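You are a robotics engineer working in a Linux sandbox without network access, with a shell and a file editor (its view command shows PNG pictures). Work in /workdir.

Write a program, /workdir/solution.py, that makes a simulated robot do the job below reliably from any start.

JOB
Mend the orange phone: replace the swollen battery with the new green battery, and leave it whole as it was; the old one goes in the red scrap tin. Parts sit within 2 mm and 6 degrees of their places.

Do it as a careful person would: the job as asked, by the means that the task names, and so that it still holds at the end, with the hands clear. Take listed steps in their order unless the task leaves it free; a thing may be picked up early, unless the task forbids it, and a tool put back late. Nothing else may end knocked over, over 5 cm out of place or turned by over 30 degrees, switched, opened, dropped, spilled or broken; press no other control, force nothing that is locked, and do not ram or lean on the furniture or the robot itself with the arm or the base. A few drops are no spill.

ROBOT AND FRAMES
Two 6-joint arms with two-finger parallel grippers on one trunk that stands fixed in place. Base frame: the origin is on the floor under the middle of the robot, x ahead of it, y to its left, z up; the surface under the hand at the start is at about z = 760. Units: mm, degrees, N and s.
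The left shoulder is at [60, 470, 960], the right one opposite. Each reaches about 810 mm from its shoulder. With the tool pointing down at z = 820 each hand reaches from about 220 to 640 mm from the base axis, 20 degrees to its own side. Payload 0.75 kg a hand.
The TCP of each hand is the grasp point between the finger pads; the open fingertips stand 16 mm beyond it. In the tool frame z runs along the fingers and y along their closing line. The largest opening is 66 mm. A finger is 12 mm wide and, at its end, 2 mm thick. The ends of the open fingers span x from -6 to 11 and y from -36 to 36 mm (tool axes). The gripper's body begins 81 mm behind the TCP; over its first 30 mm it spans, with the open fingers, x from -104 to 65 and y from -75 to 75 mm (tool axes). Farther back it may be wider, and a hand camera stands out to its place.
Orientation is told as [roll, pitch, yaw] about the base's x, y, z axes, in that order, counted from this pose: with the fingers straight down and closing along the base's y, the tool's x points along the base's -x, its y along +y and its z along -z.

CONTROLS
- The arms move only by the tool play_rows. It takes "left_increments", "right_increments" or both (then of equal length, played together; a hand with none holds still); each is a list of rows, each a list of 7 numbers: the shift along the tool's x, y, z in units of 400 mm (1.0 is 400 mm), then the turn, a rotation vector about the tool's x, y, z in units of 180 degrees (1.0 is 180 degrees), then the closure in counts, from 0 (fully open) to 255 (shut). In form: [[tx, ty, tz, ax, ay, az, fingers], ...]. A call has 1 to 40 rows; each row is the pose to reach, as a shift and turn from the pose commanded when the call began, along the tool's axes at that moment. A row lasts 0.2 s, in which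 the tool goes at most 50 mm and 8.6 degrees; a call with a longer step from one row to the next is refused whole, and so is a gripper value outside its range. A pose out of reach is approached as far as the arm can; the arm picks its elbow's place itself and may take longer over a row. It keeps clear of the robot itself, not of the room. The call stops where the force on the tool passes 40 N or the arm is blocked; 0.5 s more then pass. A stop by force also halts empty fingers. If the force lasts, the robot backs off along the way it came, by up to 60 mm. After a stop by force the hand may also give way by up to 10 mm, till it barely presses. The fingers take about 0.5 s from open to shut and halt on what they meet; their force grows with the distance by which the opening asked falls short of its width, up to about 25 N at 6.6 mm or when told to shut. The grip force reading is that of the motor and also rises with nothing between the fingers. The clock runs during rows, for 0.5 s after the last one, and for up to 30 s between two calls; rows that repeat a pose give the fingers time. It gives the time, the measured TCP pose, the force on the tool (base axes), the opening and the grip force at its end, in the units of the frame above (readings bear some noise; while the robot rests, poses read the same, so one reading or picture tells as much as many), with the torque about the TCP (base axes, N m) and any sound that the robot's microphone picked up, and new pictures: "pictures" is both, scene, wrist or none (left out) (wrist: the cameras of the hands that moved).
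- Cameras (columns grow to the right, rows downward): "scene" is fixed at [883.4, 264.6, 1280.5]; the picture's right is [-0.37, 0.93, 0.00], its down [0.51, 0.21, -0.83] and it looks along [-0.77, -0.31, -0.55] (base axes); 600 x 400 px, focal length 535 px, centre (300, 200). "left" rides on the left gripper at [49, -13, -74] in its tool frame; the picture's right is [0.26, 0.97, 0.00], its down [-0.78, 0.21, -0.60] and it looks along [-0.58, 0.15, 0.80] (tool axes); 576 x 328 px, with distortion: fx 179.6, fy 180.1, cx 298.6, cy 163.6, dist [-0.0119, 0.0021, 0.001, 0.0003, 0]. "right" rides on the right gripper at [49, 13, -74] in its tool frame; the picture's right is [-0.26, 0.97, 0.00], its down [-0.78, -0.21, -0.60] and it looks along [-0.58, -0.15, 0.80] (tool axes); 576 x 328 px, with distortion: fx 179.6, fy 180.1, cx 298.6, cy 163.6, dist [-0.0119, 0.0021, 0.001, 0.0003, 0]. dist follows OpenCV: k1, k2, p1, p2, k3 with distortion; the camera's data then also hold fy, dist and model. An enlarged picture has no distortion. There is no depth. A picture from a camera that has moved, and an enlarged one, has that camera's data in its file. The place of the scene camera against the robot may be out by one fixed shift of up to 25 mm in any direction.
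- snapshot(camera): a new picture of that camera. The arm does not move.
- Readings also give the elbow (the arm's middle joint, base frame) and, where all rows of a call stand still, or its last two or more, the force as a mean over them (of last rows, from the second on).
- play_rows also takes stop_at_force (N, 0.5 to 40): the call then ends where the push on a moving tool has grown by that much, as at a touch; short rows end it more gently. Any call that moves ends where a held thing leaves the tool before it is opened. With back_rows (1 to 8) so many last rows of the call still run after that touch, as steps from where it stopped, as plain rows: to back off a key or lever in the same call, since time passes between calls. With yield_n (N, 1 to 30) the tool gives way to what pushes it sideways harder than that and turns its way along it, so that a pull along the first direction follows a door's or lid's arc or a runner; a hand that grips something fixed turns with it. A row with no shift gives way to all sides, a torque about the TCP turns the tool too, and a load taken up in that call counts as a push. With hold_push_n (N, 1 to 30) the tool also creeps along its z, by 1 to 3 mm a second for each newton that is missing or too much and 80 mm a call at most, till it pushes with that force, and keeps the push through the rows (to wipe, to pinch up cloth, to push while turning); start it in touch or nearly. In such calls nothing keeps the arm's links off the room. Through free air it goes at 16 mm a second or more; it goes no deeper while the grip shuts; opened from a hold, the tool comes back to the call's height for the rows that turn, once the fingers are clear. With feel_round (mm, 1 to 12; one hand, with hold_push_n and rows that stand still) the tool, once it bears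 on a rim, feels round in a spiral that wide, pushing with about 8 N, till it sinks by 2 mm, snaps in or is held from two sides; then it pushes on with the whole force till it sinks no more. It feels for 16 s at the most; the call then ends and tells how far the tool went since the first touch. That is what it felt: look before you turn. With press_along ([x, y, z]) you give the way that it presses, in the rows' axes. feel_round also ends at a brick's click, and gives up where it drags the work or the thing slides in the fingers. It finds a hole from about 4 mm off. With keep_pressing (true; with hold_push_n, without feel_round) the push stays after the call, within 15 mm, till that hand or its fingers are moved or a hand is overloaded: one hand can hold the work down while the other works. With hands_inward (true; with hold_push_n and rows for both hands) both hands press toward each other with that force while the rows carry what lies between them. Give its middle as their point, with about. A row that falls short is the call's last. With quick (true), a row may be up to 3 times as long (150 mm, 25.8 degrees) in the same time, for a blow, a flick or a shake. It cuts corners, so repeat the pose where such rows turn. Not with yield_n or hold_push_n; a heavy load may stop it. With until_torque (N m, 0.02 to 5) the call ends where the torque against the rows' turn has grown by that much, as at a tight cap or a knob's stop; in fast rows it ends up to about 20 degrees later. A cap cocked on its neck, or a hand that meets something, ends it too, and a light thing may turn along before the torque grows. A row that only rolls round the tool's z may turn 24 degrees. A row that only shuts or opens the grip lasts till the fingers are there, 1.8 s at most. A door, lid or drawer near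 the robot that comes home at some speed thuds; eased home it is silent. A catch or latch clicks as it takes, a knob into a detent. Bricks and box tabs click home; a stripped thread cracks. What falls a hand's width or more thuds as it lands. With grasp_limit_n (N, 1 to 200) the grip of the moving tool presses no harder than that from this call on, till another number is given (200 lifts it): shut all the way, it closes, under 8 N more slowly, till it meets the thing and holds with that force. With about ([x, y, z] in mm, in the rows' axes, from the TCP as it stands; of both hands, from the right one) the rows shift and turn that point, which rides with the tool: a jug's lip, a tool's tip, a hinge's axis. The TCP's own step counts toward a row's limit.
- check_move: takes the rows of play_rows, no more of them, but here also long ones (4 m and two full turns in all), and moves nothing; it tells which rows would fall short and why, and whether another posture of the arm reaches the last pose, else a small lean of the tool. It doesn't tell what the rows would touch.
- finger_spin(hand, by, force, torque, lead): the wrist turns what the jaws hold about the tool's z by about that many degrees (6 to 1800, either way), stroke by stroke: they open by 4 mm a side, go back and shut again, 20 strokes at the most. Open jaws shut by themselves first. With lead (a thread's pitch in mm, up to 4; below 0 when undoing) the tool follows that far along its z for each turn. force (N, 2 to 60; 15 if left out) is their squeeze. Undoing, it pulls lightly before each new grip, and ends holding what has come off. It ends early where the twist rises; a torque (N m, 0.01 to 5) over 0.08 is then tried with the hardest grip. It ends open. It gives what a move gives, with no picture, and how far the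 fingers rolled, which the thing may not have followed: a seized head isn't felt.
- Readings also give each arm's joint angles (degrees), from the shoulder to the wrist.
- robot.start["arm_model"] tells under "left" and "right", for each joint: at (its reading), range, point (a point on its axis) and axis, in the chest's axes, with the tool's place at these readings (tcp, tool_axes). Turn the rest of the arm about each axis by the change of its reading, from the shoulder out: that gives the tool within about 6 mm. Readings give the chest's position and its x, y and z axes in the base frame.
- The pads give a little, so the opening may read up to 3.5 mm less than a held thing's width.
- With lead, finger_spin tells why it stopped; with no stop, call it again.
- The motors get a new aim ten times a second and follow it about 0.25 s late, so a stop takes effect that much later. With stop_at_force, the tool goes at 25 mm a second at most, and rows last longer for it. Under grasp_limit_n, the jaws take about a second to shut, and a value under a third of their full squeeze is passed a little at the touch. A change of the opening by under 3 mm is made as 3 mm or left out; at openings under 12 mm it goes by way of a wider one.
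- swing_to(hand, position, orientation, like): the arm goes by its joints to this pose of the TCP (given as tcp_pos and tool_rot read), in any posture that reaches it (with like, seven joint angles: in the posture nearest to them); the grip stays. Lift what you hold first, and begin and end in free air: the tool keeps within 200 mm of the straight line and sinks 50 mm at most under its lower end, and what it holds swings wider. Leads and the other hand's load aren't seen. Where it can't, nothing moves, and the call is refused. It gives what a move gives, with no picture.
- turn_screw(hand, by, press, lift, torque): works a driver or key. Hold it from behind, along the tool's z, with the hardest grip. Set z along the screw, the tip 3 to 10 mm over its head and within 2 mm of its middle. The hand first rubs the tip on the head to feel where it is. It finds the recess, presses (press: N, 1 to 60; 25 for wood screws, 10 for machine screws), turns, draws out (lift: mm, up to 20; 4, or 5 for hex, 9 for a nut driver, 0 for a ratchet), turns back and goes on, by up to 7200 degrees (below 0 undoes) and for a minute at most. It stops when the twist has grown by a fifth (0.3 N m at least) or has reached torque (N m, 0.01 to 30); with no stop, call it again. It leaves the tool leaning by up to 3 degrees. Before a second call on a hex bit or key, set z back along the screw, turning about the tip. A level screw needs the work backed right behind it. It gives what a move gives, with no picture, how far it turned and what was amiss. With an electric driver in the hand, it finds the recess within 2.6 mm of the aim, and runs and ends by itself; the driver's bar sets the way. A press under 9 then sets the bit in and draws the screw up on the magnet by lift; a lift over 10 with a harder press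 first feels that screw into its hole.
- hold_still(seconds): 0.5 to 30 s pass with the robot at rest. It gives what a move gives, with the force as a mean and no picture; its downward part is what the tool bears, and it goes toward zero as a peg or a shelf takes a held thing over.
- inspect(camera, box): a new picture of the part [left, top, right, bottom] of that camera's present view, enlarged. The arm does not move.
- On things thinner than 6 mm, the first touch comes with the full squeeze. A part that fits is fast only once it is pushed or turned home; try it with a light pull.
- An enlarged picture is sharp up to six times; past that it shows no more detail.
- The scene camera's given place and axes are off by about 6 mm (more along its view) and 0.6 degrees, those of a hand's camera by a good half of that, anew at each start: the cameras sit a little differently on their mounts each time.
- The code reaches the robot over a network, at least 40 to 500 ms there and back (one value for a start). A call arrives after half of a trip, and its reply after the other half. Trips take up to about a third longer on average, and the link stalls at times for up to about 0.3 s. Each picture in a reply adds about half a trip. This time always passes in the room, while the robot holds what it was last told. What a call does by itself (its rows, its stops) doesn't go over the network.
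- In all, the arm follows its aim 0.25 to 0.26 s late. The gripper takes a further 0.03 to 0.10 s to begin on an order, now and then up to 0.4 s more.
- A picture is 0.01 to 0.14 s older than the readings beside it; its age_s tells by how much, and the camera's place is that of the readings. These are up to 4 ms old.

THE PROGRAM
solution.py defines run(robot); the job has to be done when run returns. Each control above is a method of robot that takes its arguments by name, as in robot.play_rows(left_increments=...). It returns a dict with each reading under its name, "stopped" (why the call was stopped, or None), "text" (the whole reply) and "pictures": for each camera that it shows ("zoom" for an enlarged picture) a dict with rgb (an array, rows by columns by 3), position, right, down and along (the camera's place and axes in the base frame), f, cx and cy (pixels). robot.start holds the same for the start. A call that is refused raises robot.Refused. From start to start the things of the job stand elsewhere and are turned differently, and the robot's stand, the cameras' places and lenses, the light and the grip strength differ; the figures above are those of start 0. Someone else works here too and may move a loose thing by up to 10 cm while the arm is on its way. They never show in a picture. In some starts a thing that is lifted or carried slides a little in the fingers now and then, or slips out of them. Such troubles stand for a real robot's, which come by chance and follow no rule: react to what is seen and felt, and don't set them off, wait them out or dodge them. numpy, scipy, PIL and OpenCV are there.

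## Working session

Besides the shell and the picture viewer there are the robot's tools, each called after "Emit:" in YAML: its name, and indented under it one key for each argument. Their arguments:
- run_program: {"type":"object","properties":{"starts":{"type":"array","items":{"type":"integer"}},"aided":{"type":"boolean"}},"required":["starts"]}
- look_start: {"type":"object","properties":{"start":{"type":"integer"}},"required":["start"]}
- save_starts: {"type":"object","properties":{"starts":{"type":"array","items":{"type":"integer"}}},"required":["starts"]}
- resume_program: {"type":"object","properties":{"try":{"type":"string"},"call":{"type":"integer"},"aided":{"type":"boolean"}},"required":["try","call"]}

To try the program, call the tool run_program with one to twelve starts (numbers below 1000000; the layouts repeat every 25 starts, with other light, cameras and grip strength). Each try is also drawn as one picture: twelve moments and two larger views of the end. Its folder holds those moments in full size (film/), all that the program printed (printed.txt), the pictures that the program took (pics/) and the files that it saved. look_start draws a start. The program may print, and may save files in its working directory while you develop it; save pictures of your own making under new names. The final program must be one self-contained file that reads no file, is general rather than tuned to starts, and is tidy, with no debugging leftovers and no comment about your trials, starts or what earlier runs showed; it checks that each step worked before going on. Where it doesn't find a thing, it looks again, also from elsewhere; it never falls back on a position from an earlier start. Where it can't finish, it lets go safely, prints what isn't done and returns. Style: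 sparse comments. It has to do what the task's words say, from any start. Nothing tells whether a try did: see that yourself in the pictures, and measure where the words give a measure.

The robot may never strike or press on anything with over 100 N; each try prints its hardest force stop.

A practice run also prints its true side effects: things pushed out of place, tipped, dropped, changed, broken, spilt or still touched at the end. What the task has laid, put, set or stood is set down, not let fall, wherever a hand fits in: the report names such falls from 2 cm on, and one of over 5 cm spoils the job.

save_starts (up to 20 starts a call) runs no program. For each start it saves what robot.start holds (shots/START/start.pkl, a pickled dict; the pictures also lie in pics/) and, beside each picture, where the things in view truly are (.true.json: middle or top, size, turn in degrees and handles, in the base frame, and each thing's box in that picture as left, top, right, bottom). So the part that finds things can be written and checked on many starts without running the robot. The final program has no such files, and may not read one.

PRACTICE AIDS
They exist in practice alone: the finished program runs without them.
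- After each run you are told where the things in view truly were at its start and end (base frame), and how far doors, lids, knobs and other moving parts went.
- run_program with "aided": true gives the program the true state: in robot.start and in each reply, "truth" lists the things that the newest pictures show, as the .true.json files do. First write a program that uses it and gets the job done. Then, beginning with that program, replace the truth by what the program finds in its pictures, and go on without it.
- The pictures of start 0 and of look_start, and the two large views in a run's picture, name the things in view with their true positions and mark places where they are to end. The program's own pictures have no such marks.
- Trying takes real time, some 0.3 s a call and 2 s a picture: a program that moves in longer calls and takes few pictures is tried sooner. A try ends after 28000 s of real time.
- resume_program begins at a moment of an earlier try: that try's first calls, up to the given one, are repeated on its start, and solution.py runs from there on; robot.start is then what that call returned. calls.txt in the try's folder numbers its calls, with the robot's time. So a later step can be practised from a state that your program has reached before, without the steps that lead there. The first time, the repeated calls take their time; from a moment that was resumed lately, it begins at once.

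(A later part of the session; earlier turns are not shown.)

View /workdir/pics/m.png

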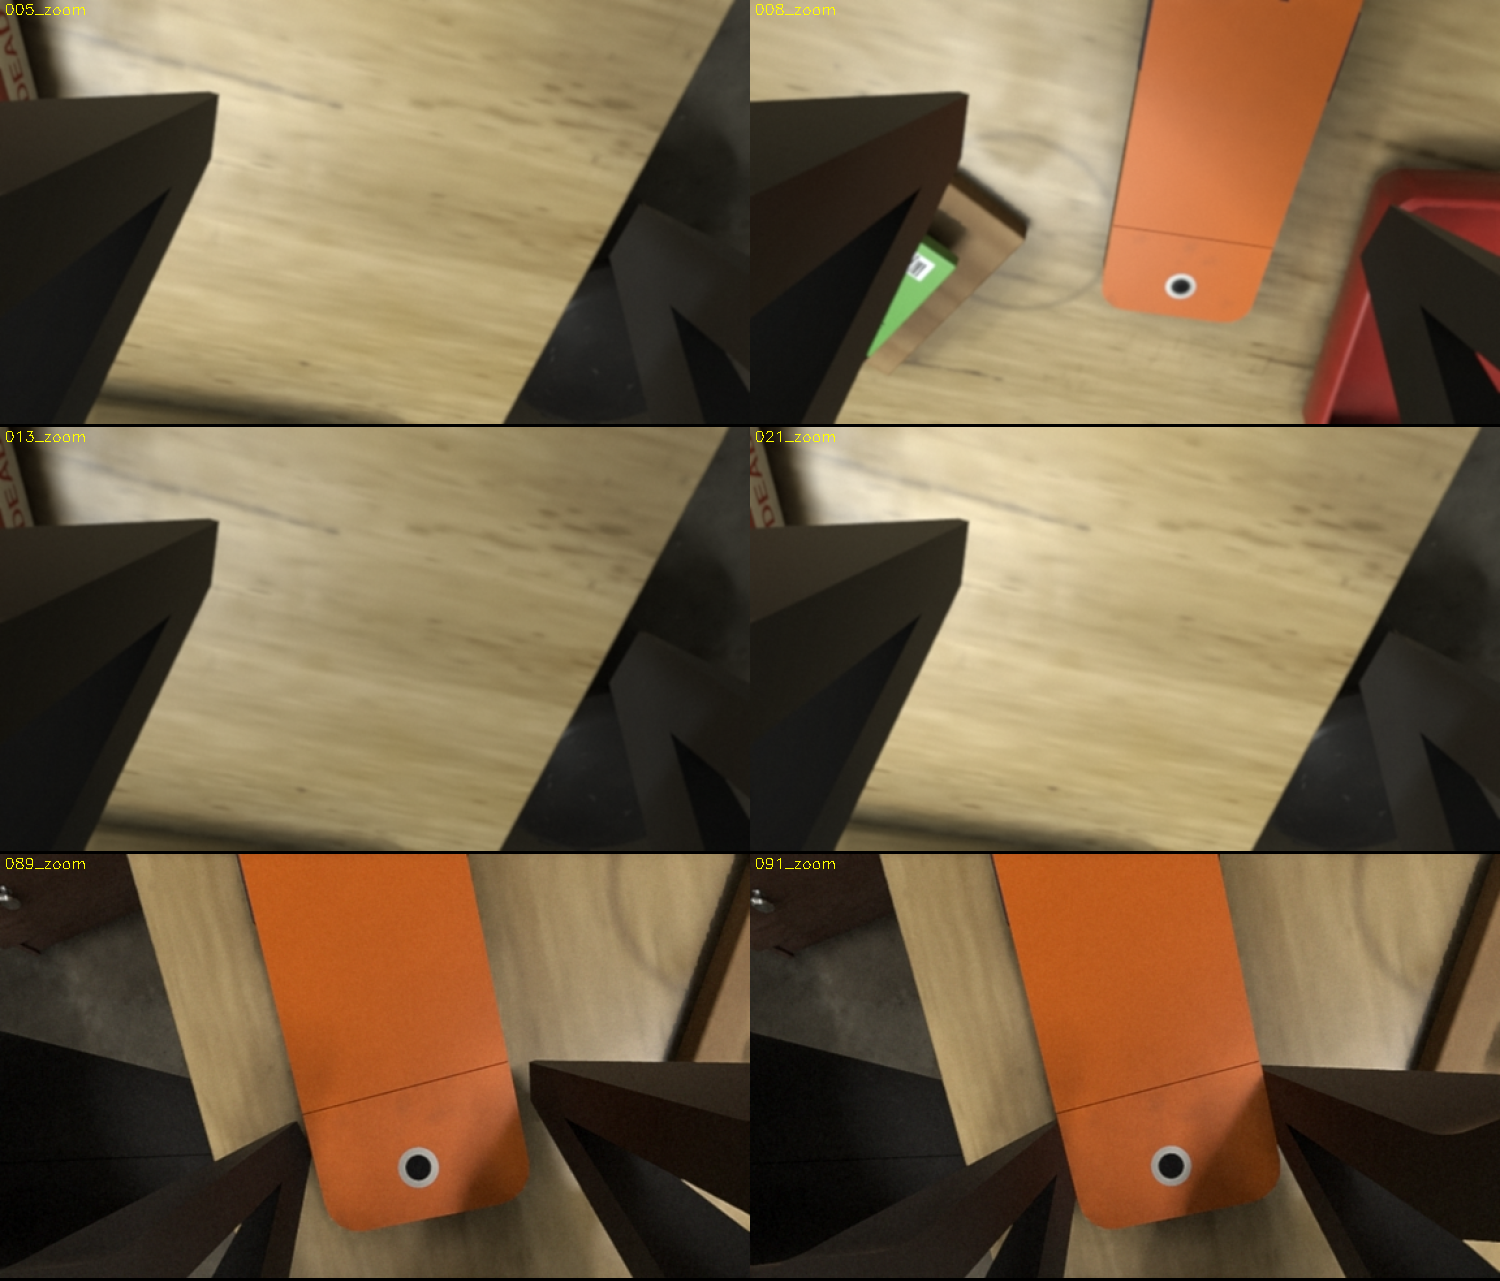

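Emit:
save_starts:
  starts: [220]

```text
shots/220: start.pkl, pics/000_scene.true.json, pics/000_right.true.json, pics/000_left.true.json
```

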